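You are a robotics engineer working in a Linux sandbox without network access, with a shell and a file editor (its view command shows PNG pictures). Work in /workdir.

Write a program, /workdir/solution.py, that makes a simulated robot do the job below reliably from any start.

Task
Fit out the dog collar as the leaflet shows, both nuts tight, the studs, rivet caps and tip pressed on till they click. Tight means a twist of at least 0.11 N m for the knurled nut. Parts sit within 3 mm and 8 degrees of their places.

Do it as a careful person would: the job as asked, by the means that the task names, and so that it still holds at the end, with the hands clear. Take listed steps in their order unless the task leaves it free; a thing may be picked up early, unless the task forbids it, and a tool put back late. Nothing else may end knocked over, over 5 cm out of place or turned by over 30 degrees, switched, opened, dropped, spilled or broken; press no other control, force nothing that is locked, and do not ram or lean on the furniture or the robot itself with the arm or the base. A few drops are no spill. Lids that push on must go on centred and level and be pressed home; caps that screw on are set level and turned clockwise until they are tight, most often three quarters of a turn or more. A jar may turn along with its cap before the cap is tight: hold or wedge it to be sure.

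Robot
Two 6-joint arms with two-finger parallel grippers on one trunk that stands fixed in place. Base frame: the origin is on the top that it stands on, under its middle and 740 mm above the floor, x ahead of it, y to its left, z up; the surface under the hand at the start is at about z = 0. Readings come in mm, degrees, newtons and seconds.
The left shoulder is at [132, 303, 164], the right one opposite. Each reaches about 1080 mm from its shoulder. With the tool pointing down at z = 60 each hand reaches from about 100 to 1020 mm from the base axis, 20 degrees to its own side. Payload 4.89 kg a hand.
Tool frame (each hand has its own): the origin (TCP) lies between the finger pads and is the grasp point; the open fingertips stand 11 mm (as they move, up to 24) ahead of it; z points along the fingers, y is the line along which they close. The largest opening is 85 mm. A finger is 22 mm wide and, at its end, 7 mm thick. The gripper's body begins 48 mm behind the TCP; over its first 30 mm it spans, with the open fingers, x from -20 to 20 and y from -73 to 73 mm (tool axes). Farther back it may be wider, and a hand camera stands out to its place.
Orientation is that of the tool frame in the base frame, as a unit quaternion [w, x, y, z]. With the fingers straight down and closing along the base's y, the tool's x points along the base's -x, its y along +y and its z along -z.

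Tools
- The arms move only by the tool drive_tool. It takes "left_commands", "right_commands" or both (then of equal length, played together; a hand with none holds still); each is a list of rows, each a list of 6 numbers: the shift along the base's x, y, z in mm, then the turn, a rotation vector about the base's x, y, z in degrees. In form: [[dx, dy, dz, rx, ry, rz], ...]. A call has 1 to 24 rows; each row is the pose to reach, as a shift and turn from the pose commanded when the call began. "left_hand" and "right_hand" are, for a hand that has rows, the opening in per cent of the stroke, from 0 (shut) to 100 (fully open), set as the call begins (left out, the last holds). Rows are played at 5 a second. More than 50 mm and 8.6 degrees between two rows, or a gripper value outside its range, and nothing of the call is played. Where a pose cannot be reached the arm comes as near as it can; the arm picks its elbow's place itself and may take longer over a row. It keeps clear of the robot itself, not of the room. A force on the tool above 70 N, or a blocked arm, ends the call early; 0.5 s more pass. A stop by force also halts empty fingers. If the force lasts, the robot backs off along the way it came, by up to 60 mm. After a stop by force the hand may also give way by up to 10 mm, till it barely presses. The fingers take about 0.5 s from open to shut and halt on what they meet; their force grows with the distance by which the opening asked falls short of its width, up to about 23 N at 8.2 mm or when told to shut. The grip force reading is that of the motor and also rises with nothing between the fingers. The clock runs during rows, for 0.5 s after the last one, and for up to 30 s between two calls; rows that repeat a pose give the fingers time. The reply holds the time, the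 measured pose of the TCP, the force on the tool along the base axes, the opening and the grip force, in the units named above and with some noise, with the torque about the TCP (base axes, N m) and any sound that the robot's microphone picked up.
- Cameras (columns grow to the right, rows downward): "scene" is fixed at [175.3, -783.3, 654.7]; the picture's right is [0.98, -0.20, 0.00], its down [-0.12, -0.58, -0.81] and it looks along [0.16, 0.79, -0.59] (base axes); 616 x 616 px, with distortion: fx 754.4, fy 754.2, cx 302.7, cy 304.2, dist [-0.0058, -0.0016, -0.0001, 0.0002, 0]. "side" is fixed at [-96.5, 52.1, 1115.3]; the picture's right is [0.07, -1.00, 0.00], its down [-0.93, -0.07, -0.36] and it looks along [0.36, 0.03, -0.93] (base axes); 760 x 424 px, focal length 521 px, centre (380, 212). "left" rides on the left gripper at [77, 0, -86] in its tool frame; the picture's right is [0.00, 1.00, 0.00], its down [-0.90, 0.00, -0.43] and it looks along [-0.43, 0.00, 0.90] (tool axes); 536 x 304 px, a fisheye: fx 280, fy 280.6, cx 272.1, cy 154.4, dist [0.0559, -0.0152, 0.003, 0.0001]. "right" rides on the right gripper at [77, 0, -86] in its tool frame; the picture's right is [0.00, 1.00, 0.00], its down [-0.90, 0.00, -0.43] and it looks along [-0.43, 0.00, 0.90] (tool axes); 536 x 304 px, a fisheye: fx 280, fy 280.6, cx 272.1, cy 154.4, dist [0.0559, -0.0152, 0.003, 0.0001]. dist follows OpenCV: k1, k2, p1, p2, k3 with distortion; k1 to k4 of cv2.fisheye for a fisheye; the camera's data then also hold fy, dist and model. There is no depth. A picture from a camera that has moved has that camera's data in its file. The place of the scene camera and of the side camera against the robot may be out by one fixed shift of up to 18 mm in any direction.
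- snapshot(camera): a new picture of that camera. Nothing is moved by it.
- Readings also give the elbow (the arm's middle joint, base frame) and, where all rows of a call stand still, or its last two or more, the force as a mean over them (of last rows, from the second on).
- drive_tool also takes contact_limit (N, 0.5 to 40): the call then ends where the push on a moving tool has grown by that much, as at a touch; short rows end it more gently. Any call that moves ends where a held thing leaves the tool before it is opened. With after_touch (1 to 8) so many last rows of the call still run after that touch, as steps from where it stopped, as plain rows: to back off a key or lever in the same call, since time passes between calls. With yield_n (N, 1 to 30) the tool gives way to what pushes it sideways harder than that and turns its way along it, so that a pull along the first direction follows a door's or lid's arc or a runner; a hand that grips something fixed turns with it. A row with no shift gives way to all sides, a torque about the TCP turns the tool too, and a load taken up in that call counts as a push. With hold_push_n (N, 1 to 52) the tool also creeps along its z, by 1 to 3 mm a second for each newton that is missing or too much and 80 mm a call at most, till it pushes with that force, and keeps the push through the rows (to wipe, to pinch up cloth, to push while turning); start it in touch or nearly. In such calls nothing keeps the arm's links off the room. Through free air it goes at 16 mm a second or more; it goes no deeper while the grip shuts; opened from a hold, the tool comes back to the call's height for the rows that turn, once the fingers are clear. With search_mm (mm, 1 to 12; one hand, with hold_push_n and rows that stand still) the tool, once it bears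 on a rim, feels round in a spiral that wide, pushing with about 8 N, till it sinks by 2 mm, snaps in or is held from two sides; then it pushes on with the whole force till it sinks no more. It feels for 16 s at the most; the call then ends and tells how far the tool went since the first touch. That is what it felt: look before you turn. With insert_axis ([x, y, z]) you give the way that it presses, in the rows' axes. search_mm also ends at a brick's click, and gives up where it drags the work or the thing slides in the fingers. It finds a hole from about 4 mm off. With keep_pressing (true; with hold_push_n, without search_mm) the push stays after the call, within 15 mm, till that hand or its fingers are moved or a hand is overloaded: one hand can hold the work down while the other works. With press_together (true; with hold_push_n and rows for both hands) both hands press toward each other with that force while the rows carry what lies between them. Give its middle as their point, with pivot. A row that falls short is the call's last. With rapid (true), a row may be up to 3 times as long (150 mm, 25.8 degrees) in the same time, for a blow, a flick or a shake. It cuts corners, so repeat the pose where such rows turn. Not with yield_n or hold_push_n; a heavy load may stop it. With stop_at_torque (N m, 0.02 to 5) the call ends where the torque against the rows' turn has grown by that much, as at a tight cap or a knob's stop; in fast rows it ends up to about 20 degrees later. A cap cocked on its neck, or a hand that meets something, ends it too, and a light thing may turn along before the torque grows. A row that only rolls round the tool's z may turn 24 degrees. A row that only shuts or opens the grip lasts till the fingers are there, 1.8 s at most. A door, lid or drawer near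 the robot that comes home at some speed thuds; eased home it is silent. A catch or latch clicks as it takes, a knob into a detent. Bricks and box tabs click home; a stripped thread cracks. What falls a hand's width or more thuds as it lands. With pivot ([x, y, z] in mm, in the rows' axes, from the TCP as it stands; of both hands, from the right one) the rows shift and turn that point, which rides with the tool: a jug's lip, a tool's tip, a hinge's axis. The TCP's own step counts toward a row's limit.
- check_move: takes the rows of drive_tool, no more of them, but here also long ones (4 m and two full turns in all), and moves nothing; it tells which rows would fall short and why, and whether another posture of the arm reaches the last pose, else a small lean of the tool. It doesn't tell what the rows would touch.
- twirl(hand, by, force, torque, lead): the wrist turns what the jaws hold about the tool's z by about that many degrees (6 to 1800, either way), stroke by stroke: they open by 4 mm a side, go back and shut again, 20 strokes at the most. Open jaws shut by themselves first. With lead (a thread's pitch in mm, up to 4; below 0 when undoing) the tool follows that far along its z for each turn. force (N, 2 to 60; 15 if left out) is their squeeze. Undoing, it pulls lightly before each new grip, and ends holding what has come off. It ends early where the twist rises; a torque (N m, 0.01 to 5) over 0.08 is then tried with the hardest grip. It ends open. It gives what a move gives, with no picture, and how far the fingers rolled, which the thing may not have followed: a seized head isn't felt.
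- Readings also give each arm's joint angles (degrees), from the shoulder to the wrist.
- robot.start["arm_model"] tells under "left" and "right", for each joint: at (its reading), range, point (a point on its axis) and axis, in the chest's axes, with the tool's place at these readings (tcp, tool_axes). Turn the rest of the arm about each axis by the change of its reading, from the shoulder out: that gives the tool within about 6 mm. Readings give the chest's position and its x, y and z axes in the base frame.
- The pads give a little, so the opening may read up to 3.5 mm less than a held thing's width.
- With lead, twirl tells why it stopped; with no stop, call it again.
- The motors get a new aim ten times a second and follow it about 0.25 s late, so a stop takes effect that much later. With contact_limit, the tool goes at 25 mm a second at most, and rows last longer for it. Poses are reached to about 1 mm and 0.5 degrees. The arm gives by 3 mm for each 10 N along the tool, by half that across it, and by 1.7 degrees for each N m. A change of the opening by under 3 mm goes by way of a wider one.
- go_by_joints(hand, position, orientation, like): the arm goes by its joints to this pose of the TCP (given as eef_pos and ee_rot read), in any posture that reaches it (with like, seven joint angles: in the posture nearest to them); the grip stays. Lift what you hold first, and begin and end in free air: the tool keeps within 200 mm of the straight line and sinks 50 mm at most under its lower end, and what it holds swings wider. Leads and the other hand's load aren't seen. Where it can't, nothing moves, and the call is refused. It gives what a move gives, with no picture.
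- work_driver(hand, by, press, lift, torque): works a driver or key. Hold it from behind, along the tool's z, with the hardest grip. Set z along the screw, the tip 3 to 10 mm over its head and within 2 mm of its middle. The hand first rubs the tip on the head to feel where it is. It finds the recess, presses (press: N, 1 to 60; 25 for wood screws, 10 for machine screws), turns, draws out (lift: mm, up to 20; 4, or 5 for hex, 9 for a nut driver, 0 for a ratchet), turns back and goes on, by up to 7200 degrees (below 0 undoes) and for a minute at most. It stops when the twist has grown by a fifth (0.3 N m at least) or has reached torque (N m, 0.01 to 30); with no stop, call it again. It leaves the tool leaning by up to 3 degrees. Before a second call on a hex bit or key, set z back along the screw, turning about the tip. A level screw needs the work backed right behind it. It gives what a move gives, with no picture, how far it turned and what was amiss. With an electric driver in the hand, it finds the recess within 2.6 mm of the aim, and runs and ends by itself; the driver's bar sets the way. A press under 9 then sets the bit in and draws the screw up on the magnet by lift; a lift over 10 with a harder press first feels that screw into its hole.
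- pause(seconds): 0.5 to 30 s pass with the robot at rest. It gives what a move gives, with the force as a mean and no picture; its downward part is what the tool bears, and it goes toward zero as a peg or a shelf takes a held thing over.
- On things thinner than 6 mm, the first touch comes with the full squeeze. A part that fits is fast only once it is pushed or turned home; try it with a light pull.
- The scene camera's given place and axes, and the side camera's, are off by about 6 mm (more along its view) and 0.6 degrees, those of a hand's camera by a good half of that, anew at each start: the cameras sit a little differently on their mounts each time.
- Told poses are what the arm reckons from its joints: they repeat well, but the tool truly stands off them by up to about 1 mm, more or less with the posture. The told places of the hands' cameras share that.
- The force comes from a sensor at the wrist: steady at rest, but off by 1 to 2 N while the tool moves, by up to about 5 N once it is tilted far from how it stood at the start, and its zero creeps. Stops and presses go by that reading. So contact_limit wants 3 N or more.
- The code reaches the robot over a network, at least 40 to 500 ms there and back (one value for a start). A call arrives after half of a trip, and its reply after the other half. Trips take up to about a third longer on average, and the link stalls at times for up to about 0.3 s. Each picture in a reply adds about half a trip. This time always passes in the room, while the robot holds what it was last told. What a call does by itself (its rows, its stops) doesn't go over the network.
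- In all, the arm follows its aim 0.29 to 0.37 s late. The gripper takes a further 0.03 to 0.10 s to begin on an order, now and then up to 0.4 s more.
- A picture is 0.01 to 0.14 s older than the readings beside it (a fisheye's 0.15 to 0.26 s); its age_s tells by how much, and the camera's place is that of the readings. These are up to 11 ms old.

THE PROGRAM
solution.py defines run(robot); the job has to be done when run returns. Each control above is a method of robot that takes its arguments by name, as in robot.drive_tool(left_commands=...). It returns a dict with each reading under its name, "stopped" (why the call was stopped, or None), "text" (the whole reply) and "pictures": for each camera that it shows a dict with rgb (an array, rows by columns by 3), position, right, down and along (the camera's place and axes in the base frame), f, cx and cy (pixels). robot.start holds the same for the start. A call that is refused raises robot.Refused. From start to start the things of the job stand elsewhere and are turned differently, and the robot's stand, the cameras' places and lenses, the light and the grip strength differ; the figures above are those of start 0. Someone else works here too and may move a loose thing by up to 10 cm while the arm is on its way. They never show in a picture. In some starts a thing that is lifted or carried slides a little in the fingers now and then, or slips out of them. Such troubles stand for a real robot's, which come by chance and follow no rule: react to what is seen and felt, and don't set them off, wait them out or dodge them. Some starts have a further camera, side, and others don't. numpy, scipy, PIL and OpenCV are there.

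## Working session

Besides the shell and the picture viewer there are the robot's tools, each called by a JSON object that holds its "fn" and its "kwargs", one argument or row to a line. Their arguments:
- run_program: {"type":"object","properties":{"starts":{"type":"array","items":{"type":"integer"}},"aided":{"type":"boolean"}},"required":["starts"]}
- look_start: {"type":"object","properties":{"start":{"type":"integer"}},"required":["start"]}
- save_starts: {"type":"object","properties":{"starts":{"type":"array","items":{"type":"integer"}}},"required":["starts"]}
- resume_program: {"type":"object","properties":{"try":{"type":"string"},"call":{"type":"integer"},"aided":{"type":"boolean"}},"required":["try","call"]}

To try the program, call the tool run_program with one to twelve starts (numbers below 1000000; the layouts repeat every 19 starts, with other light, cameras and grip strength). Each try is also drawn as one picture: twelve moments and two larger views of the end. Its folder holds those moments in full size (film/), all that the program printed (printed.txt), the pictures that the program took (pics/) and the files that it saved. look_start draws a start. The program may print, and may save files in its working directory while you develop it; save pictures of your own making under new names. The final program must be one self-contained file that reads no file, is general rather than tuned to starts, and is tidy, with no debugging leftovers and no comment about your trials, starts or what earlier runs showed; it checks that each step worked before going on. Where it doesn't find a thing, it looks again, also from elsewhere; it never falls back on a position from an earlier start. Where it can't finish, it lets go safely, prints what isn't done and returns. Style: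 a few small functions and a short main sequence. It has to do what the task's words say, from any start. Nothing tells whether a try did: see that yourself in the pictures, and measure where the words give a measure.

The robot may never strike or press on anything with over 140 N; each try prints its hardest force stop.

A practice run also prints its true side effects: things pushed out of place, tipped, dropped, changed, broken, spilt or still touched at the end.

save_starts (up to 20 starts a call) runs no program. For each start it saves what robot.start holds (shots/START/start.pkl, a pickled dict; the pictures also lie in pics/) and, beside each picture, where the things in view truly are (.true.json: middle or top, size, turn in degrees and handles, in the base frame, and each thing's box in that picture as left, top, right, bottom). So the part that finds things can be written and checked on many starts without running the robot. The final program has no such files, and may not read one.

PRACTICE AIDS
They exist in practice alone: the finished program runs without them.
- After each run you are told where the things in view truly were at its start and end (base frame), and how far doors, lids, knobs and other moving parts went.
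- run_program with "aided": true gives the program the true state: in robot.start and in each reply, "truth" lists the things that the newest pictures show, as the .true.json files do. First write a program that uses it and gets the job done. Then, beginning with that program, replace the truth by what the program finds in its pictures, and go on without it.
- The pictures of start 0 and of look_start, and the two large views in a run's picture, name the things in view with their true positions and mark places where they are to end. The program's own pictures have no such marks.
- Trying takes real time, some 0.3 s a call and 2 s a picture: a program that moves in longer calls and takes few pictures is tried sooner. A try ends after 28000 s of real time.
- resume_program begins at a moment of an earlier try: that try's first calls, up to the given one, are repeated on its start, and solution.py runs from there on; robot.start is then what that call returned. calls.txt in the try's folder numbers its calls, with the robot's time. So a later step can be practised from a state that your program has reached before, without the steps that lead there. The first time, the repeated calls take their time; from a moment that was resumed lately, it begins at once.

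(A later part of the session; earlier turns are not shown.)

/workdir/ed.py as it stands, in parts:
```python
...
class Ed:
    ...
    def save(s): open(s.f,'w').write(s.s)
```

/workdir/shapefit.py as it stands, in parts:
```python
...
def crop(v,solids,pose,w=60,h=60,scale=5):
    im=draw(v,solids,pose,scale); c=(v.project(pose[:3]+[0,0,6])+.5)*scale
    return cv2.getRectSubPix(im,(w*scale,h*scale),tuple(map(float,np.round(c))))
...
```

{"fn": "run_program", "kwargs": {
  "starts": [283,284,285,286,287,288,289,290,291,292,293,294]
}}

```text
start 283: the program ran to its end; ended at 1125 s after 586 calls; force stops 0; side effects: none; picture: runs/045_start283/film.png
truly, at the start (base frame, mm): buckle middle [275.0, 202.0, 16.0], turned -90.0 degrees; lead ring middle [275.0, 138.0, 16.0], turned -90.0 degrees; cover tab middle [303.0, 60.0, 16.0], turned -90.0 degrees; name plate middle [247.0, 60.0, 15.0], turned -90.0 degrees; knurled nut middle [506.0, 239.0, 5.0], turned 171.0 degrees; rivet cap middle [463.0, 46.0, 5.0], turned 88.0 degrees; knurled nut middle [472.0, 184.0, 5.0], turned -136.0 degrees; rivet cap middle [273.0, -173.0, 5.0], turned -168.0 degrees; stone stud middle [481.0, 112.0, 7.0], turned 105.0 degrees; cone stud middle [152.0, 86.0, 9.0], turned -153.0 degrees; stone stud middle [297.0, -263.0, 7.0], turned -57.0 degrees; stone stud middle [134.0, -57.0, 7.0], turned -48.0 degrees; cone stud middle [221.0, -206.0, 9.0], turned -42.0 degrees; stone stud middle [307.0, -37.0, 7.0], turned -134.0 degrees; strap tip middle [296.0, -88.0, 5.0], turned -16.0 degrees; pattern card middle [610.0, 62.0, 76.0], turned -86.0 degrees
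truly, at the end (base frame, mm): buckle middle [394.0, 189.0, 20.0], turned -89.0 degrees; lead ring middle [396.0, 79.0, 20.0], turned -89.0 degrees; cover tab middle [395.0, 133.0, 25.0], turned -90.0 degrees; name plate middle [395.0, -81.0, 19.0], turned -90.0 degrees; knurled nut middle [395.0, 111.0, 33.0], turned -83.0 degrees; rivet cap middle [395.0, -48.0, 25.0], turned 178.0 degrees; knurled nut middle [396.0, 155.0, 33.0], turned 28.0 degrees; rivet cap middle [395.0, -112.0, 25.0], turned -78.0 degrees; stone stud middle [395.0, 45.0, 24.0], turned -165.0 degrees; cone stud middle [395.0, 13.0, 26.0], turned -64.0 degrees; stone stud middle [395.0, -19.0, 24.0], turned 32.0 degrees; stone stud middle [395.0, -141.0, 24.0], turned 27.0 degrees; cone stud middle [395.0, -173.0, 26.0], turned 49.0 degrees; stone stud middle [395.0, -205.0, 24.0], turned -166.0 degrees; strap tip middle [394.0, -304.0, 19.0], turned -90.0 degrees; collar strap middle [395.0, -52.0, 22.0], turned -90.0 degrees

start 284: the program ran to its end; ended at 855 s after 869 calls; force stops 0; side effects: none; picture: runs/045_start284/film.png
truly, at the start (base frame, mm): buckle middle [185.0, 363.0, 16.0], turned -97.0 degrees; lead ring middle [178.0, 299.0, 16.0], turned -97.0 degrees; cover tab middle [197.0, 219.0, 16.0], turned -97.0 degrees; name plate middle [141.0, 225.0, 15.0], turned -97.0 degrees; knurled nut middle [80.0, 234.0, 5.0], turned 26.0 degrees; rivet cap middle [191.0, 58.0, 5.0], turned -169.0 degrees; knurled nut middle [147.0, 132.0, 5.0], turned 22.0 degrees; rivet cap middle [73.0, 135.0, 5.0], turned 49.0 degrees; stone stud middle [414.0, 118.0, 7.0], turned -10.0 degrees; cone stud middle [223.0, -327.0, 9.0], turned -80.0 degrees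; stone stud middle [219.0, 10.0, 7.0], turned 155.0 degrees; stone stud middle [257.0, -283.0, 7.0], turned -56.0 degrees; cone stud middle [198.0, -100.0, 9.0], turned 54.0 degrees; stone stud middle [112.0, -183.0, 7.0], turned 101.0 degrees; strap tip middle [164.0, 16.0, 5.0], turned 93.0 degrees; pattern card middle [537.0, 231.0, 76.0], turned -96.0 degrees
truly, at the end (base frame, mm): buckle middle [296.0, 338.0, 20.0], turned 90.0 degrees; lead ring middle [296.0, 228.0, 20.0], turned -89.0 degrees; cover tab middle [296.0, 282.0, 25.0], turned -90.0 degrees; name plate middle [295.0, 69.0, 19.0], turned -90.0 degrees; knurled nut middle [295.0, 304.0, 33.0], turned 134.0 degrees; rivet cap middle [295.0, 101.0, 25.0], turned -72.0 degrees; knurled nut middle [295.0, 260.0, 33.0], turned 133.0 degrees; rivet cap middle [295.0, 37.0, 25.0], turned 139.0 degrees; stone stud middle [295.0, 194.0, 24.0], turned 79.0 degrees; cone stud middle [295.0, 162.0, 26.0], turned -5.0 degrees; stone stud middle [295.0, 8.0, 24.0], turned -115.0 degrees; stone stud middle [295.0, 130.0, 24.0], turned -30.0 degrees; cone stud middle [295.0, -24.0, 26.0], turned 144.0 degrees; stone stud middle [295.0, -56.0, 24.0], turned -168.0 degrees; strap tip middle [295.0, -155.0, 19.0], turned -90.0 degrees; collar strap middle [295.0, 97.0, 22.0], turned -90.0 degrees

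start 285: the program ran to its end; ended at 818 s after 464 calls; force stops 0; side effects: none; picture: runs/045_start285/film.png
truly, at the start (base frame, mm): buckle middle [201.0, 323.0, 16.0], turned -85.0 degrees; lead ring middle [206.0, 259.0, 16.0], turned -85.0 degrees; cover tab middle [241.0, 184.0, 16.0], turned -85.0 degrees; name plate middle [186.0, 179.0, 15.0], turned -85.0 degrees; knurled nut middle [276.0, 66.0, 5.0], turned 92.0 degrees; rivet cap middle [260.0, 30.0, 5.0], turned 140.0 degrees; knurled nut middle [432.0, 84.0, 5.0], turned 30.0 degrees; rivet cap middle [53.0, 77.0, 5.0], turned -59.0 degrees; stone stud middle [200.0, -2.0, 7.0], turned 117.0 degrees; cone stud middle [407.0, 168.0, 9.0], turned -3.0 degrees; stone stud middle [221.0, -41.0, 7.0], turned 162.0 degrees; stone stud middle [461.0, 14.0, 7.0], turned 129.0 degrees; cone stud middle [418.0, 0.0, 9.0], turned 152.0 degrees; stone stud middle [161.0, -303.0, 7.0], turned -46.0 degrees; strap tip middle [248.0, -104.0, 5.0], turned -149.0 degrees; letter n type middle [390.0, 510.0, 13.0], turned -94.0 degrees
truly, at the end (base frame, mm): buckle middle [346.0, 289.0, 20.0], turned -90.0 degrees; lead ring middle [346.0, 179.0, 20.0], turned -91.0 degrees; cover tab middle [345.0, 233.0, 25.0], turned -90.0 degrees; name plate middle [345.0, 21.0, 19.0], turned -89.0 degrees; knurled nut middle [345.0, 211.0, 33.0], turned -160.0 degrees; rivet cap middle [345.0, -12.0, 25.0], turned -130.0 degrees; knurled nut middle [345.0, 255.0, 33.0], turned 138.0 degrees; rivet cap middle [345.0, 52.0, 25.0], turned 106.0 degrees; stone stud middle [345.0, -105.0, 24.0], turned 165.0 degrees; cone stud middle [345.0, 113.0, 26.0], turned 86.0 degrees; stone stud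 middle [345.0, -41.0, 24.0], turned -108.0 degrees; stone stud middle [345.0, 81.0, 24.0], turned -141.0 degrees; cone stud middle [345.0, -73.0, 26.0], turned -118.0 degrees; stone stud middle [345.0, 145.0, 24.0], turned -1.0 degrees; strap tip middle [345.0, -203.0, 18.0], turned -91.0 degrees; collar strap middle [345.0, 48.0, 22.0], turned -90.0 degrees

start 286: the program ran to its end; ended at 901 s after 441 calls; force stops 0; side effects: none; picture: runs/045_start286/film.png
truly, at the start (base frame, mm): buckle middle [178.0, 252.0, 16.0], turned -83.0 degrees; lead ring middle [185.0, 188.0, 16.0], turned -83.0 degrees; cover tab middle [222.0, 114.0, 16.0], turned -83.0 degrees; name plate middle [167.0, 107.0, 15.0], turned -83.0 degrees; knurled nut middle [409.0, 20.0, 5.0], turned -71.0 degrees; rivet cap middle [467.0, 152.0, 5.0], turned 19.0 degrees; knurled nut middle [280.0, 38.0, 5.0], turned -177.0 degrees; rivet cap middle [434.0, 192.0, 5.0], turned 159.0 degrees; stone stud middle [277.0, -6.0, 7.0], turned 71.0 degrees; cone stud middle [183.0, -62.0, 9.0], turned 38.0 degrees; stone stud middle [227.0, -139.0, 7.0], turned -173.0 degrees; stone stud middle [467.0, 19.0, 7.0], turned 36.0 degrees; cone stud middle [152.0, -292.0, 9.0], turned -23.0 degrees; stone stud middle [397.0, -81.0, 7.0], turned 162.0 degrees; strap tip middle [262.0, -320.0, 5.0], turned 1.0 degrees; leaflet middle [533.0, -274.0, 133.0], turned -89.0 degrees
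truly, at the end (base frame, mm): buckle middle [345.0, 289.0, 20.0], turned -90.0 degrees; lead ring middle [344.0, 179.0, 20.0], turned -90.0 degrees; cover tab middle [345.0, 234.0, 25.0], turned -90.0 degrees; name plate middle [344.0, 20.0, 19.0], turned -90.0 degrees; knurled nut middle [345.0, 255.0, 33.0], turned 41.0 degrees; rivet cap middle [345.0, 52.0, 25.0], turned 109.0 degrees; knurled nut middle [345.0, 211.0, 33.0], turned -65.0 degrees; rivet cap middle [345.0, -12.0, 25.0], turned -111.0 degrees; stone stud middle [345.0, 145.0, 24.0], turned 161.0 degrees; cone stud middle [345.0, -73.0, 26.0], turned 128.0 degrees; stone stud middle [345.0, -41.0, 24.0], turned -83.0 degrees; stone stud middle [345.0, 81.0, 24.0], turned 125.0 degrees; cone stud middle [345.0, 113.0, 26.0], turned 22.0 degrees; stone stud middle [345.0, -105.0, 24.0], turned -109.0 degrees; strap tip middle [344.0, -203.0, 19.0], turned -90.0 degrees; collar strap middle [345.0, 48.0, 22.0], turned -90.0 degrees

start 287: the program ran to its end; ended at 900 s after 682 calls; force stops 0; side effects: none; picture: runs/045_start287/film.png
truly, at the start (base frame, mm): buckle middle [280.0, 205.0, 16.0], turned -105.0 degrees; lead ring middle [263.0, 143.0, 16.0], turned -105.0 degrees; cover tab middle [269.0, 61.0, 16.0], turned -105.0 degrees; name plate middle [215.0, 75.0, 15.0], turned -105.0 degrees; knurled nut middle [516.0, 44.0, 5.0], turned 174.0 degrees; rivet cap middle [495.0, -77.0, 5.0], turned 171.0 degrees; knurled nut middle [311.0, -66.0, 5.0], turned 137.0 degrees; rivet cap middle [317.0, -139.0, 5.0], turned -93.0 degrees; stone stud middle [497.0, -10.0, 7.0], turned 116.0 degrees; cone stud middle [255.0, -124.0, 9.0], turned 169.0 degrees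; stone stud middle [296.0, -430.0, 7.0], turned -58.0 degrees; stone stud middle [220.0, -31.0, 7.0], turned 95.0 degrees; cone stud middle [253.0, -55.0, 9.0], turned -44.0 degrees; stone stud middle [171.0, -360.0, 7.0], turned 15.0 degrees; strap tip middle [323.0, -37.0, 5.0], turned -149.0 degrees; leaflet middle [567.0, -381.0, 133.0], turned -89.0 degrees
truly, at the end (base frame, mm): buckle middle [394.0, 189.0, 20.0], turned -90.0 degrees; lead ring middle [395.0, 79.0, 20.0], turned -89.0 degrees; cover tab middle [394.0, 133.0, 25.0], turned -90.0 degrees; name plate middle [394.0, -79.0, 19.0], turned -90.0 degrees; knurled nut middle [395.0, 111.0, 33.0], turned -78.0 degrees; rivet cap middle [395.0, -48.0, 25.0], turned -101.0 degrees; knurled nut middle [395.0, 155.0, 33.0], turned -172.0 degrees; rivet cap middle [395.0, -112.0, 25.0], turned -4.0 degrees; stone stud middle [395.0, -205.0, 24.0], turned 147.0 degrees; cone stud middle [395.0, 13.0, 26.0], turned -102.0 degrees; stone stud middle [395.0, -141.0, 24.0], turned 32.0 degrees; stone stud middle [395.0, -19.0, 24.0], turned -175.0 degrees; cone stud middle [395.0, -173.0, 26.0], turned 45.0 degrees; stone stud middle [395.0, 45.0, 24.0], turned -16.0 degrees; strap tip middle [395.0, -303.0, 18.0], turned -90.0 degrees; collar strap middle [395.0, -52.0, 22.0], turned -90.0 degrees

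start 288: the program ran to its end; ended at 815 s after 621 calls; force stops 0; side effects: none; picture: runs/045_start288/film.png
truly, at the start (base frame, mm): buckle middle [275.0, 302.0, 16.0], turned -90.0 degrees; lead ring middle [275.0, 238.0, 16.0], turned -90.0 degrees; cover tab middle [303.0, 160.0, 16.0], turned -90.0 degrees; name plate middle [247.0, 160.0, 15.0], turned -90.0 degrees; knurled nut middle [472.0, 63.0, 5.0], turned -121.0 degrees; rivet cap middle [112.0, -34.0, 5.0], turned -141.0 degrees; knurled nut middle [310.0, 53.0, 5.0], turned -92.0 degrees; rivet cap middle [169.0, 354.0, 5.0], turned -133.0 degrees; stone stud middle [273.0, -139.0, 7.0], turned 95.0 degrees; cone stud middle [340.0, -336.0, 9.0], turned 19.0 degrees; stone stud middle [487.0, -2.0, 7.0], turned -14.0 degrees; stone stud middle [449.0, -24.0, 7.0], turned -78.0 degrees; cone stud middle [184.0, 64.0, 9.0], turned -71.0 degrees; stone stud middle [219.0, 74.0, 7.0], turned -28.0 degrees; strap tip middle [174.0, -238.0, 5.0], turned 64.0 degrees; leaflet middle [581.0, -283.0, 133.0], turned -83.0 degrees
truly, at the end (base frame, mm): buckle middle [394.0, 290.0, 20.0], turned -90.0 degrees; lead ring middle [395.0, 180.0, 20.0], turned -89.0 degrees; cover tab middle [395.0, 233.0, 25.0], turned -90.0 degrees; name plate middle [395.0, 21.0, 19.0], turned -90.0 degrees; knurled nut middle [395.0, 256.0, 33.0], turned -7.0 degrees; rivet cap middle [395.0, 53.0, 25.0], turned -97.0 degrees; knurled nut middle [395.0, 212.0, 33.0], turned -52.0 degrees; rivet cap middle [395.0, -11.0, 25.0], turned -163.0 degrees; stone stud middle [395.0, 146.0, 24.0], turned -175.0 degrees; cone stud middle [395.0, -72.0, 26.0], turned 109.0 degrees; stone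 stud middle [395.0, 82.0, 24.0], turned 75.0 degrees; stone stud middle [395.0, -40.0, 24.0], turned 12.0 degrees; cone stud middle [395.0, 114.0, 26.0], turned 19.0 degrees; stone stud middle [395.0, -104.0, 24.0], turned 62.0 degrees; strap tip middle [394.0, -203.0, 19.0], turned -90.0 degrees; collar strap middle [395.0, 48.0, 22.0], turned -90.0 degrees

start 289: the program ran to its end; ended at 941 s after 645 calls; force stops 0; side effects: none; picture: runs/045_start289/film.png
truly, at the start (base frame, mm): buckle middle [260.0, 152.0, 16.0], turned -89.0 degrees; lead ring middle [261.0, 88.0, 16.0], turned -89.0 degrees; cover tab middle [291.0, 11.0, 16.0], turned -89.0 degrees; name plate middle [235.0, 10.0, 15.0], turned -89.0 degrees; knurled nut middle [440.0, 215.0, 5.0], turned -37.0 degrees; rivet cap middle [464.0, 14.0, 5.0], turned 30.0 degrees; knurled nut middle [482.0, 176.0, 5.0], turned -59.0 degrees; rivet cap middle [231.0, -286.0, 5.0], turned 69.0 degrees; stone stud middle [486.0, -177.0, 7.0], turned -104.0 degrees; cone stud middle [137.0, -148.0, 9.0], turned 71.0 degrees; stone stud middle [195.0, -432.0, 7.0], turned -45.0 degrees; stone stud middle [232.0, -216.0, 7.0], turned 66.0 degrees; cone stud middle [140.0, -202.0, 9.0], turned 3.0 degrees; stone stud middle [226.0, -173.0, 7.0], turned -115.0 degrees; strap tip middle [279.0, -134.0, 5.0], turned 96.0 degrees; leaflet middle [615.0, -460.0, 133.0], turned -90.0 degrees
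truly, at the end (base frame, mm): buckle middle [395.0, 88.0, 20.0], turned -90.0 degrees; lead ring middle [395.0, -21.0, 20.0], turned -90.0 degrees; cover tab middle [395.0, 33.0, 25.0], turned -90.0 degrees; name plate middle [396.0, -180.0, 19.0], turned -90.0 degrees; knurled nut middle [396.0, 55.0, 33.0], turned 81.0 degrees; rivet cap middle [395.0, -148.0, 25.0], turned 120.0 degrees; knurled nut middle [395.0, 11.0, 33.0], turned 58.0 degrees; rivet cap middle [395.0, -212.0, 25.0], turned 159.0 degrees; stone stud middle [395.0, -55.0, 24.0], turned -15.0 degrees; cone stud middle [395.0, -87.0, 26.0], turned 161.0 degrees; stone stud middle [395.0, -119.0, 24.0], turned 45.0 degrees; stone stud middle [395.0, -241.0, 24.0], turned 157.0 degrees; cone stud middle [395.0, -273.0, 26.0], turned 94.0 degrees; stone stud middle [395.0, -305.0, 24.0], turned -25.0 degrees; strap tip middle [395.0, -404.0, 18.0], turned -90.0 degrees; parts rest middle [262.0, 70.0, 7.0], turned -89.0 degrees

start 290: the program ran to its end; ended at 986 s after 619 calls; force stops 0; side effects: none; picture: runs/045_start290/film.png
truly, at the start (base frame, mm): buckle middle [187.0, 289.0, 16.0], turned -90.0 degrees; lead ring middle [187.0, 225.0, 16.0], turned -90.0 degrees; cover tab middle [215.0, 147.0, 16.0], turned -90.0 degrees; name plate middle [159.0, 147.0, 15.0], turned -90.0 degrees; knurled nut middle [105.0, 259.0, 5.0], turned -9.0 degrees; rivet cap middle [214.0, -50.0, 5.0], turned -87.0 degrees; knurled nut middle [164.0, -65.0, 5.0], turned -146.0 degrees; rivet cap middle [26.0, -94.0, 5.0], turned -34.0 degrees; stone stud middle [99.0, 221.0, 7.0], turned 52.0 degrees; cone stud middle [35.0, 99.0, 9.0], turned 36.0 degrees; stone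 stud middle [385.0, 131.0, 7.0], turned -50.0 degrees; stone stud middle [108.0, 34.0, 7.0], turned 95.0 degrees; cone stud middle [361.0, 26.0, 9.0], turned -122.0 degrees; stone stud middle [59.0, 279.0, 7.0], turned -106.0 degrees; strap tip middle [76.0, -66.0, 5.0], turned -143.0 degrees; pattern card middle [494.0, 620.0, 76.0], turned -90.0 degrees
truly, at the end (base frame, mm): buckle middle [295.0, 289.0, 20.0], turned 90.0 degrees; lead ring middle [295.0, 179.0, 20.0], turned -90.0 degrees; cover tab middle [295.0, 234.0, 25.0], turned -90.0 degrees; name plate middle [295.0, 21.0, 19.0], turned -90.0 degrees; knurled nut middle [295.0, 255.0, 33.0], turned 111.0 degrees; rivet cap middle [295.0, 52.0, 25.0], turned 3.0 degrees; knurled nut middle [295.0, 211.0, 33.0], turned -24.0 degrees; rivet cap middle [295.0, -12.0, 25.0], turned -5.0 degrees; stone stud middle [295.0, 145.0, 24.0], turned 143.0 degrees; cone stud middle [295.0, 113.0, 26.0], turned 126.0 degrees; stone stud middle [295.0, 81.0, 24.0], turned 40.0 degrees; stone stud middle [295.0, -41.0, 24.0], turned -130.0 degrees; cone stud middle [295.0, -73.0, 26.0], turned -31.0 degrees; stone stud middle [295.0, -105.0, 24.0], turned -75.0 degrees; strap tip middle [295.0, -203.0, 20.0], turned -90.0 degrees; collar strap middle [295.0, 48.0, 22.0], turned -90.0 degrees

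start 291: the program ran to its end; ended at 926 s after 755 calls; force stops 0; side effects: none; picture: runs/045_start291/film.png
truly, at the start (base frame, mm): buckle middle [257.0, 20.0, 16.0], turned -89.0 degrees; lead ring middle [258.0, -45.0, 16.0], turned -89.0 degrees; cover tab middle [287.0, -122.0, 16.0], turned -89.0 degrees; name plate middle [231.0, -123.0, 15.0], turned -89.0 degrees; knurled nut middle [460.0, 109.0, 5.0], turned -166.0 degrees; rivet cap middle [183.0, -415.0, 5.0], turned -176.0 degrees; knurled nut middle [370.0, 152.0, 5.0], turned 8.0 degrees; rivet cap middle [342.0, -71.0, 5.0], turned 4.0 degrees; stone stud middle [232.0, -275.0, 7.0], turned 63.0 degrees; cone stud middle [282.0, -330.0, 9.0], turned 172.0 degrees; stone stud middle [295.0, -602.0, 7.0], turned -37.0 degrees; stone stud middle [217.0, -344.0, 7.0], turned -23.0 degrees; cone stud middle [274.0, -214.0, 9.0], turned -66.0 degrees; stone stud middle [264.0, -456.0, 7.0], turned 148.0 degrees; strap tip middle [171.0, -514.0, 5.0], turned -41.0 degrees; pattern card middle [646.0, -139.0, 76.0], turned -93.0 degrees
truly, at the end (base frame, mm): buckle middle [394.0, -11.0, 20.0], turned -90.0 degrees; lead ring middle [395.0, -121.0, 20.0], turned -90.0 degrees; cover tab middle [394.0, -67.0, 25.0], turned -90.0 degrees; name plate middle [395.0, -280.0, 19.0], turned -90.0 degrees; knurled nut middle [395.0, -45.0, 33.0], turned -48.0 degrees; rivet cap middle [395.0, -248.0, 25.0], turned -85.0 degrees; knurled nut middle [395.0, -89.0, 33.0], turned 126.0 degrees; rivet cap middle [395.0, -312.0, 25.0], turned 95.0 degrees; stone stud middle [395.0, -155.0, 24.0], turned 154.0 degrees; cone stud middle [395.0, -373.0, 26.0], turned -99.0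 degrees; stone stud middle [395.0, -341.0, 24.0], turned 53.0 degrees; stone stud middle [395.0, -219.0, 24.0], turned 67.0 degrees; cone stud middle [395.0, -187.0, 26.0], turned 24.0 degrees; stone stud middle [395.0, -405.0, 24.0], turned -122.0 degrees; strap tip middle [395.0, -504.0, 19.0], turned -90.0 degrees; parts rest middle [258.0, -62.0, 7.0], turned -89.0 degrees

start 292: the program ran to its end; ended at 929 s after 640 calls; force stops 0; side effects: none; picture: runs/045_start292/film.png
truly, at the start (base frame, mm): buckle middle [265.0, 79.0, 16.0], turned -110.0 degrees; lead ring middle [243.0, 18.0, 16.0], turned -110.0 degrees; cover tab middle [242.0, -64.0, 16.0], turned -110.0 degrees; name plate middle [190.0, -45.0, 15.0], turned -110.0 degrees; knurled nut middle [506.0, -18.0, 5.0], turned -65.0 degrees; rivet cap middle [484.0, 102.0, 5.0], turned -63.0 degrees; knurled nut middle [369.0, 181.0, 5.0], turned 67.0 degrees; rivet cap middle [191.0, -207.0, 5.0], turned 48.0 degrees; stone stud middle [481.0, -113.0, 7.0], turned 89.0 degrees; cone stud middle [531.0, -195.0, 9.0], turned 32.0 degrees; stone stud middle [296.0, -169.0, 7.0], turned 83.0 degrees; stone stud middle [188.0, -453.0, 7.0], turned -155.0 degrees; cone stud middle [451.0, -170.0, 9.0], turned -73.0 degrees; stone stud middle [495.0, -177.0, 7.0], turned 58.0 degrees; strap tip middle [270.0, -223.0, 5.0], turned -156.0 degrees; pattern card middle [617.0, 23.0, 76.0], turned -84.0 degrees
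truly, at the end (base frame, mm): buckle middle [396.0, 88.0, 20.0], turned -89.0 degrees; lead ring middle [396.0, -22.0, 20.0], turned -90.0 degrees; cover tab middle [395.0, 33.0, 25.0], turned -90.0 degrees; name plate middle [395.0, -180.0, 19.0], turned -90.0 degrees; knurled nut middle [395.0, 10.0, 33.0], turned 27.0 degrees; rivet cap middle [395.0, -149.0, 25.0], turned 27.0 degrees; knurled nut middle [395.0, 54.0, 33.0], turned 171.0 degrees; rivet cap middle [395.0, -213.0, 25.0], turned -133.0 degrees; stone stud middle [395.0, -306.0, 24.0], turned 179.0 degrees; cone stud middle [395.0, -274.0, 26.0], turned 122.0 degrees; stone stud middle [395.0, -120.0, 24.0], turned 173.0 degrees; stone stud middle [395.0, -242.0, 24.0], turned -65.0 degrees; cone stud middle [395.0, -88.0, 26.0], turned 17.0 degrees; stone stud middle [395.0, -56.0, 24.0], turned 148.0 degrees; strap tip middle [395.0, -405.0, 19.0], turned -90.0 degrees; parts rest middle [237.0, 2.0, 7.0], turned -110.0 degrees

start 293: the program ran to its end; ended at 868 s after 474 calls; force stops 0; side effects: none; picture: runs/045_start293/film.png
truly, at the start (base frame, mm): buckle middle [183.0, 302.0, 16.0], turned -90.0 degrees; lead ring middle [183.0, 238.0, 16.0], turned -90.0 degrees; cover tab middle [210.0, 160.0, 16.0], turned -90.0 degrees; name plate middle [154.0, 161.0, 15.0], turned -90.0 degrees; knurled nut middle [220.0, 367.0, 5.0], turned -38.0 degrees; rivet cap middle [365.0, 103.0, 5.0], turned 110.0 degrees; knurled nut middle [393.0, 292.0, 5.0], turned -156.0 degrees; rivet cap middle [49.0, 220.0, 5.0], turned -55.0 degrees; stone stud middle [397.0, -10.0, 7.0], turned 165.0 degrees; cone stud middle [405.0, 181.0, 9.0], turned -179.0 degrees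; stone stud middle [124.0, 61.0, 7.0], turned 85.0 degrees; stone stud middle [80.0, 104.0, 7.0], turned 78.0 degrees; cone stud middle [116.0, -90.0, 9.0], turned 59.0 degrees; stone stud middle [172.0, -159.0, 7.0], turned -164.0 degrees; strap tip middle [416.0, 11.0, 5.0], turned 36.0 degrees; letter n type middle [340.0, 510.0, 13.0], turned -94.0 degrees
truly, at the end (base frame, mm): buckle middle [294.0, 288.0, 20.0], turned -90.0 degrees; lead ring middle [294.0, 178.0, 20.0], turned -89.0 degrees; cover tab middle [295.0, 232.0, 25.0], turned -90.0 degrees; name plate middle [295.0, 19.0, 19.0], turned -90.0 degrees; knurled nut middle [295.0, 210.0, 33.0], turned 67.0 degrees; rivet cap middle [295.0, -13.0, 25.0], turned -160.0 degrees; knurled nut middle [295.0, 254.0, 33.0], turned -37.0 degrees; rivet cap middle [295.0, 51.0, 25.0], turned 34.0 degrees; stone stud middle [295.0, -106.0, 24.0], turned -134.0 degrees; cone stud middle [295.0, 112.0, 26.0], turned -89.0 degrees; stone stud middle [295.0, 80.0, 24.0], turned -169.0 degrees; stone stud middle [295.0, -42.0, 24.0], turned 168.0 degrees; cone stud middle [295.0, -74.0, 26.0], turned 149.0 degrees; stone stud middle [295.0, 144.0, 24.0], turned -74.0 degrees; strap tip middle [296.0, -204.0, 18.0], turned -90.0 degrees; collar strap middle [295.0, 47.0, 22.0], turned -90.0 degrees

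start 294: the program ran to its end; ended at 910 s after 469 calls; force stops 0; side effects: none; picture: runs/045_start294/film.png
truly, at the start (base frame, mm): buckle middle [270.0, 286.0, 16.0], turned -89.0 degrees; lead ring middle [271.0, 222.0, 16.0], turned -89.0 degrees; cover tab middle [300.0, 145.0, 16.0], turned -89.0 degrees; name plate middle [244.0, 144.0, 15.0], turned -89.0 degrees; knurled nut middle [155.0, 218.0, 5.0], turned 90.0 degrees; rivet cap middle [343.0, 45.0, 5.0], turned 30.0 degrees; knurled nut middle [473.0, 276.0, 5.0], turned 19.0 degrees; rivet cap middle [349.0, 186.0, 5.0], turned 154.0 degrees; stone stud middle [228.0, 2.0, 7.0], turned -122.0 degrees; cone stud middle [414.0, -324.0, 9.0], turned 119.0 degrees; stone stud middle [197.0, -274.0, 7.0], turned 15.0 degrees; stone stud middle [523.0, 132.0, 7.0], turned -69.0 degrees; cone stud middle [174.0, -70.0, 9.0], turned -113.0 degrees; stone stud middle [527.0, 45.0, 7.0], turned 26.0 degrees; strap tip middle [144.0, -226.0, 5.0], turned 162.0 degrees; leaflet middle [585.0, -303.0, 133.0], turned -98.0 degrees
truly, at the end (base frame, mm): buckle middle [394.0, 288.0, 20.0], turned -90.0 degrees; lead ring middle [395.0, 178.0, 20.0], turned -90.0 degrees; cover tab middle [395.0, 232.0, 25.0], turned -90.0 degrees; name plate middle [395.0, 19.0, 19.0], turned -90.0 degrees; knurled nut middle [395.0, 210.0, 33.0], turned -160.0 degrees; rivet cap middle [395.0, 51.0, 25.0], turned 120.0 degrees; knurled nut middle [395.0, 254.0, 33.0], turned 131.0 degrees; rivet cap middle [395.0, -13.0, 25.0], turned -115.0 degrees; stone stud middle [395.0, 144.0, 24.0], turned -32.0 degrees; cone stud middle [395.0, -74.0, 26.0], turned -151.0 degrees; stone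 stud middle [395.0, 80.0, 24.0], turned 90.0 degrees; stone stud middle [395.0, -42.0, 24.0], turned 21.0 degrees; cone stud middle [395.0, 112.0, 26.0], turned -23.0 degrees; stone stud middle [395.0, -106.0, 24.0], turned 115.0 degrees; strap tip middle [396.0, -205.0, 18.0], turned -90.0 degrees; collar strap middle [395.0, 47.0, 22.0], turned -90.0 degrees
```

```bash
cd /workdir; for d in runs/045_start*; do echo "$d: $(cat $d/printed.txt | head -3) snaps=$(grep -c snap $d/calls.txt)"; done; ls runs/045_start283 runs/045_start283/film; head -5 runs/045_start283/calls.txt | cut -c1-200
```

```text
runs/045_start283:  snaps=109
runs/045_start284:  snaps=84
runs/045_start285:  snaps=80
runs/045_start286:  snaps=77
runs/045_start287:  snaps=90
runs/045_start288:  snaps=82
runs/045_start289:  snaps=83
runs/045_start290:  snaps=89
runs/045_start291:  snaps=90
runs/045_start292:  snaps=85
runs/045_start293:  snaps=82
runs/045_start294:  snaps=82
runs/045_start283:
calls.txt
film
film.png
pics
printed.txt
solution.py

runs/045_start283/film:
00_0s.png
01_40s.png
02_95s.png
03_137s.png
04_198s.png
05_281s.png
06_347s.png
07_485s.png
08_670s.png
09_833s.png
10_975s.png
11_1125s.png
1 1.1 s drive_tool
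2 6.2 s drive_tool
3 7.7 s drive_tool
4 10.8 s drive_tool
5 11.1 s snapshot
```

View /workdir/runs/045_start283/film.png

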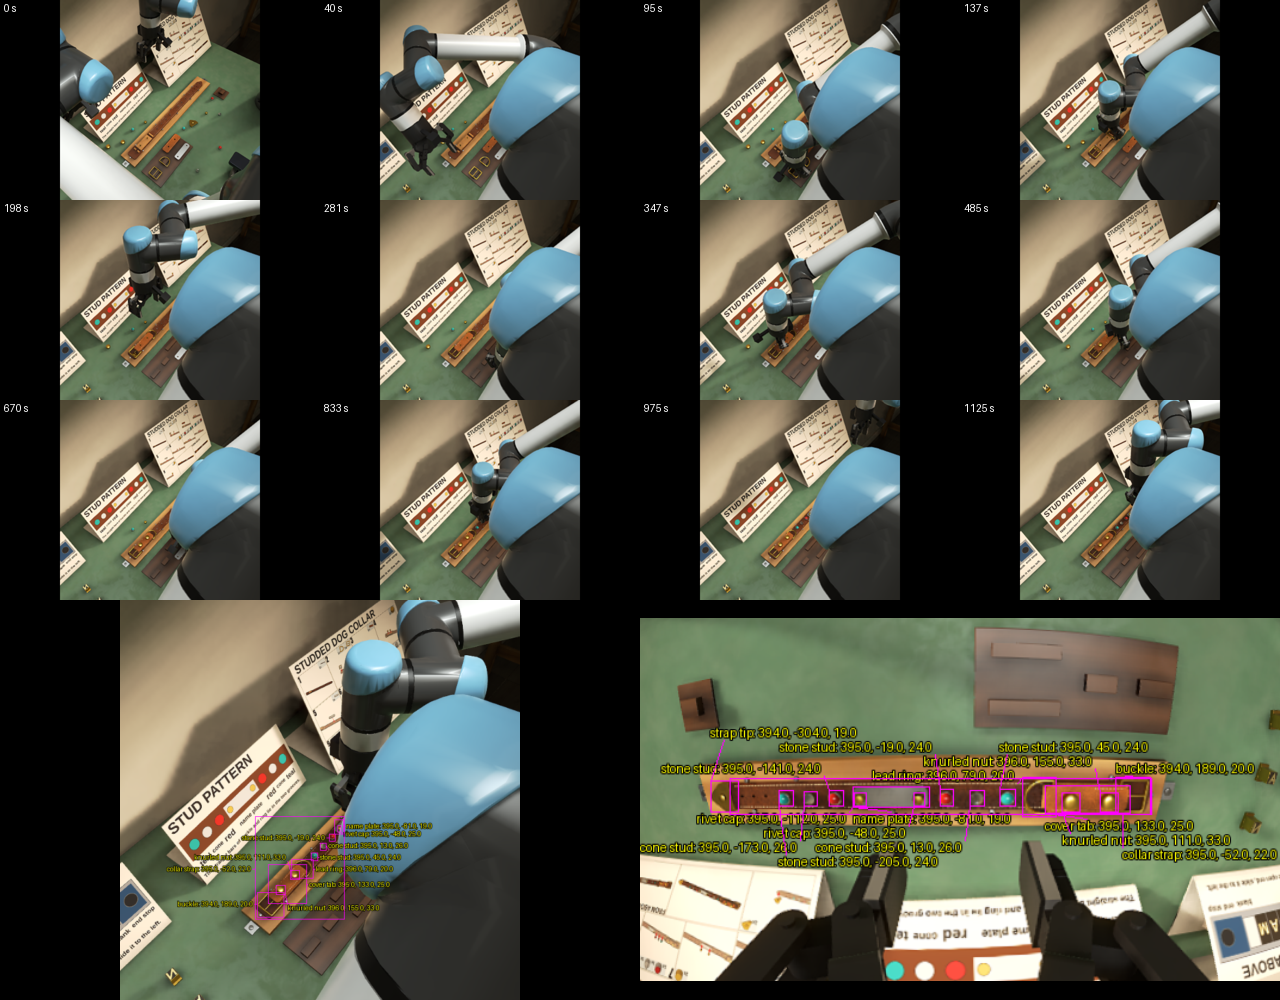

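```bash
cd /workdir && cat > ends.py <<'E'
import sys,glob
from PIL import Image, ImageDraw
ds=sorted(glob.glob(f'runs/{sys.argv[1]}_start*'))
W,H=640,370
im=Image.new('RGB',(W*3,H*((len(ds)+2)//3)))
for i,d in enumerate(ds):
    f=Image.open(d+'/film.png').convert('RGB').crop((640,615,1280,985))
    ImageDraw.Draw(f).text((4,4),d[-8:],fill=(255,255,255))
    im.paste(f,(W*(i%3),H*(i//3)))
im.save('v/ends.png')
E
python3 ends.py 045
```

```text
(no output)
```

View /workdir/v/ends.png

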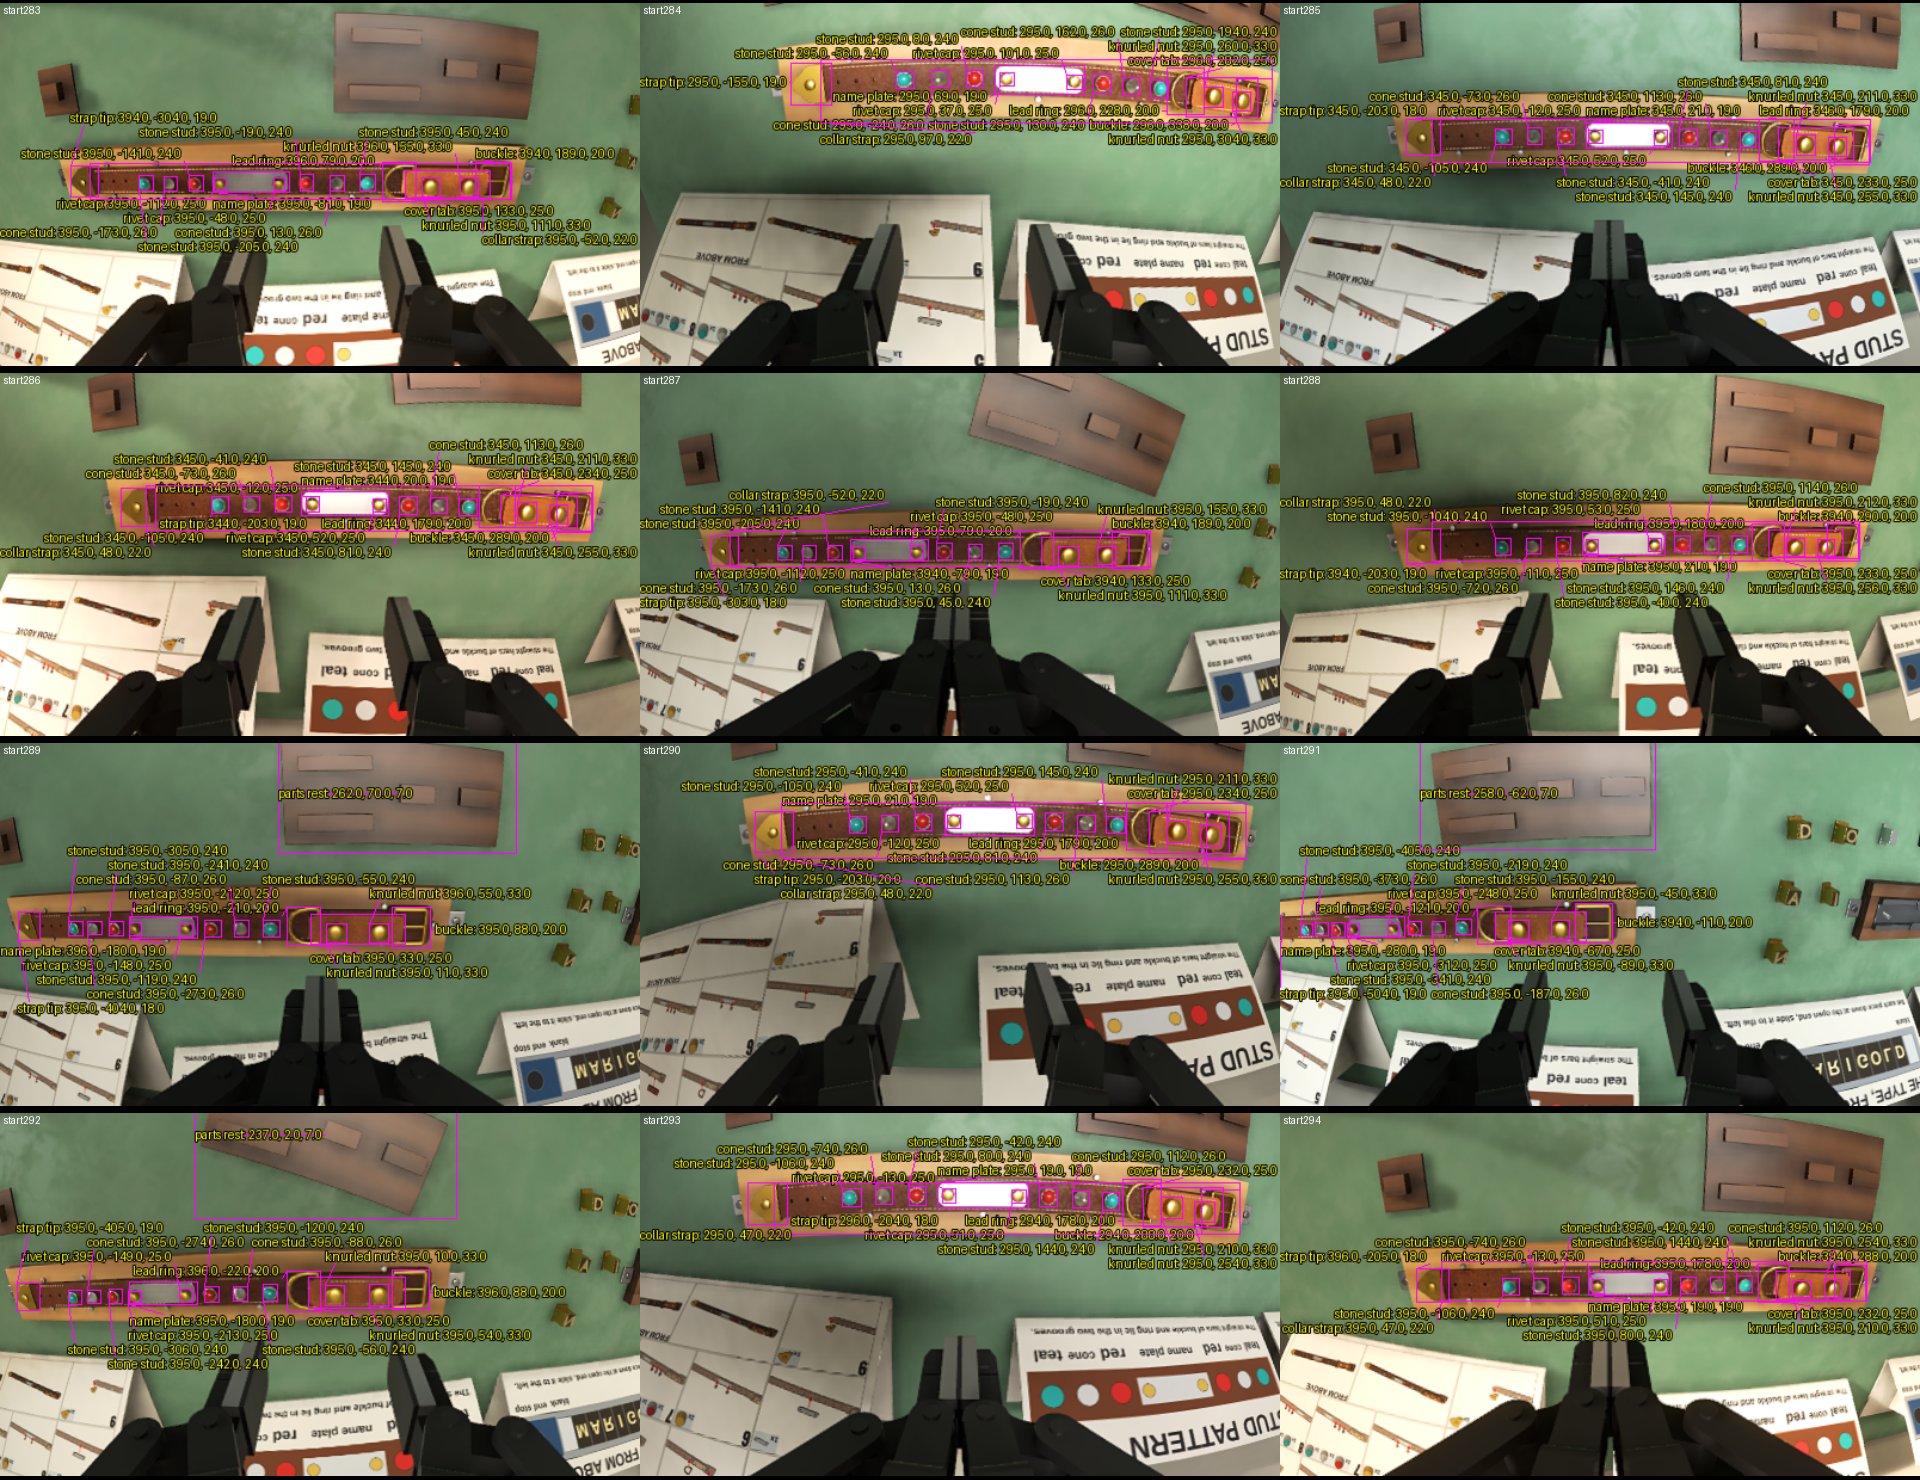

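```bash
cd /workdir && cp solution.py final_045.py; cut -d' ' -f4- runs/045_start28*/calls.txt | sort | uniq -c | sort -rn | head; ls runs/045_start283/pics | head -4
```

```text
   2485 drive_tool
   1218 check_move
    605 snapshot
000_left.json
000_left.png
000_right.json
000_right.png
```

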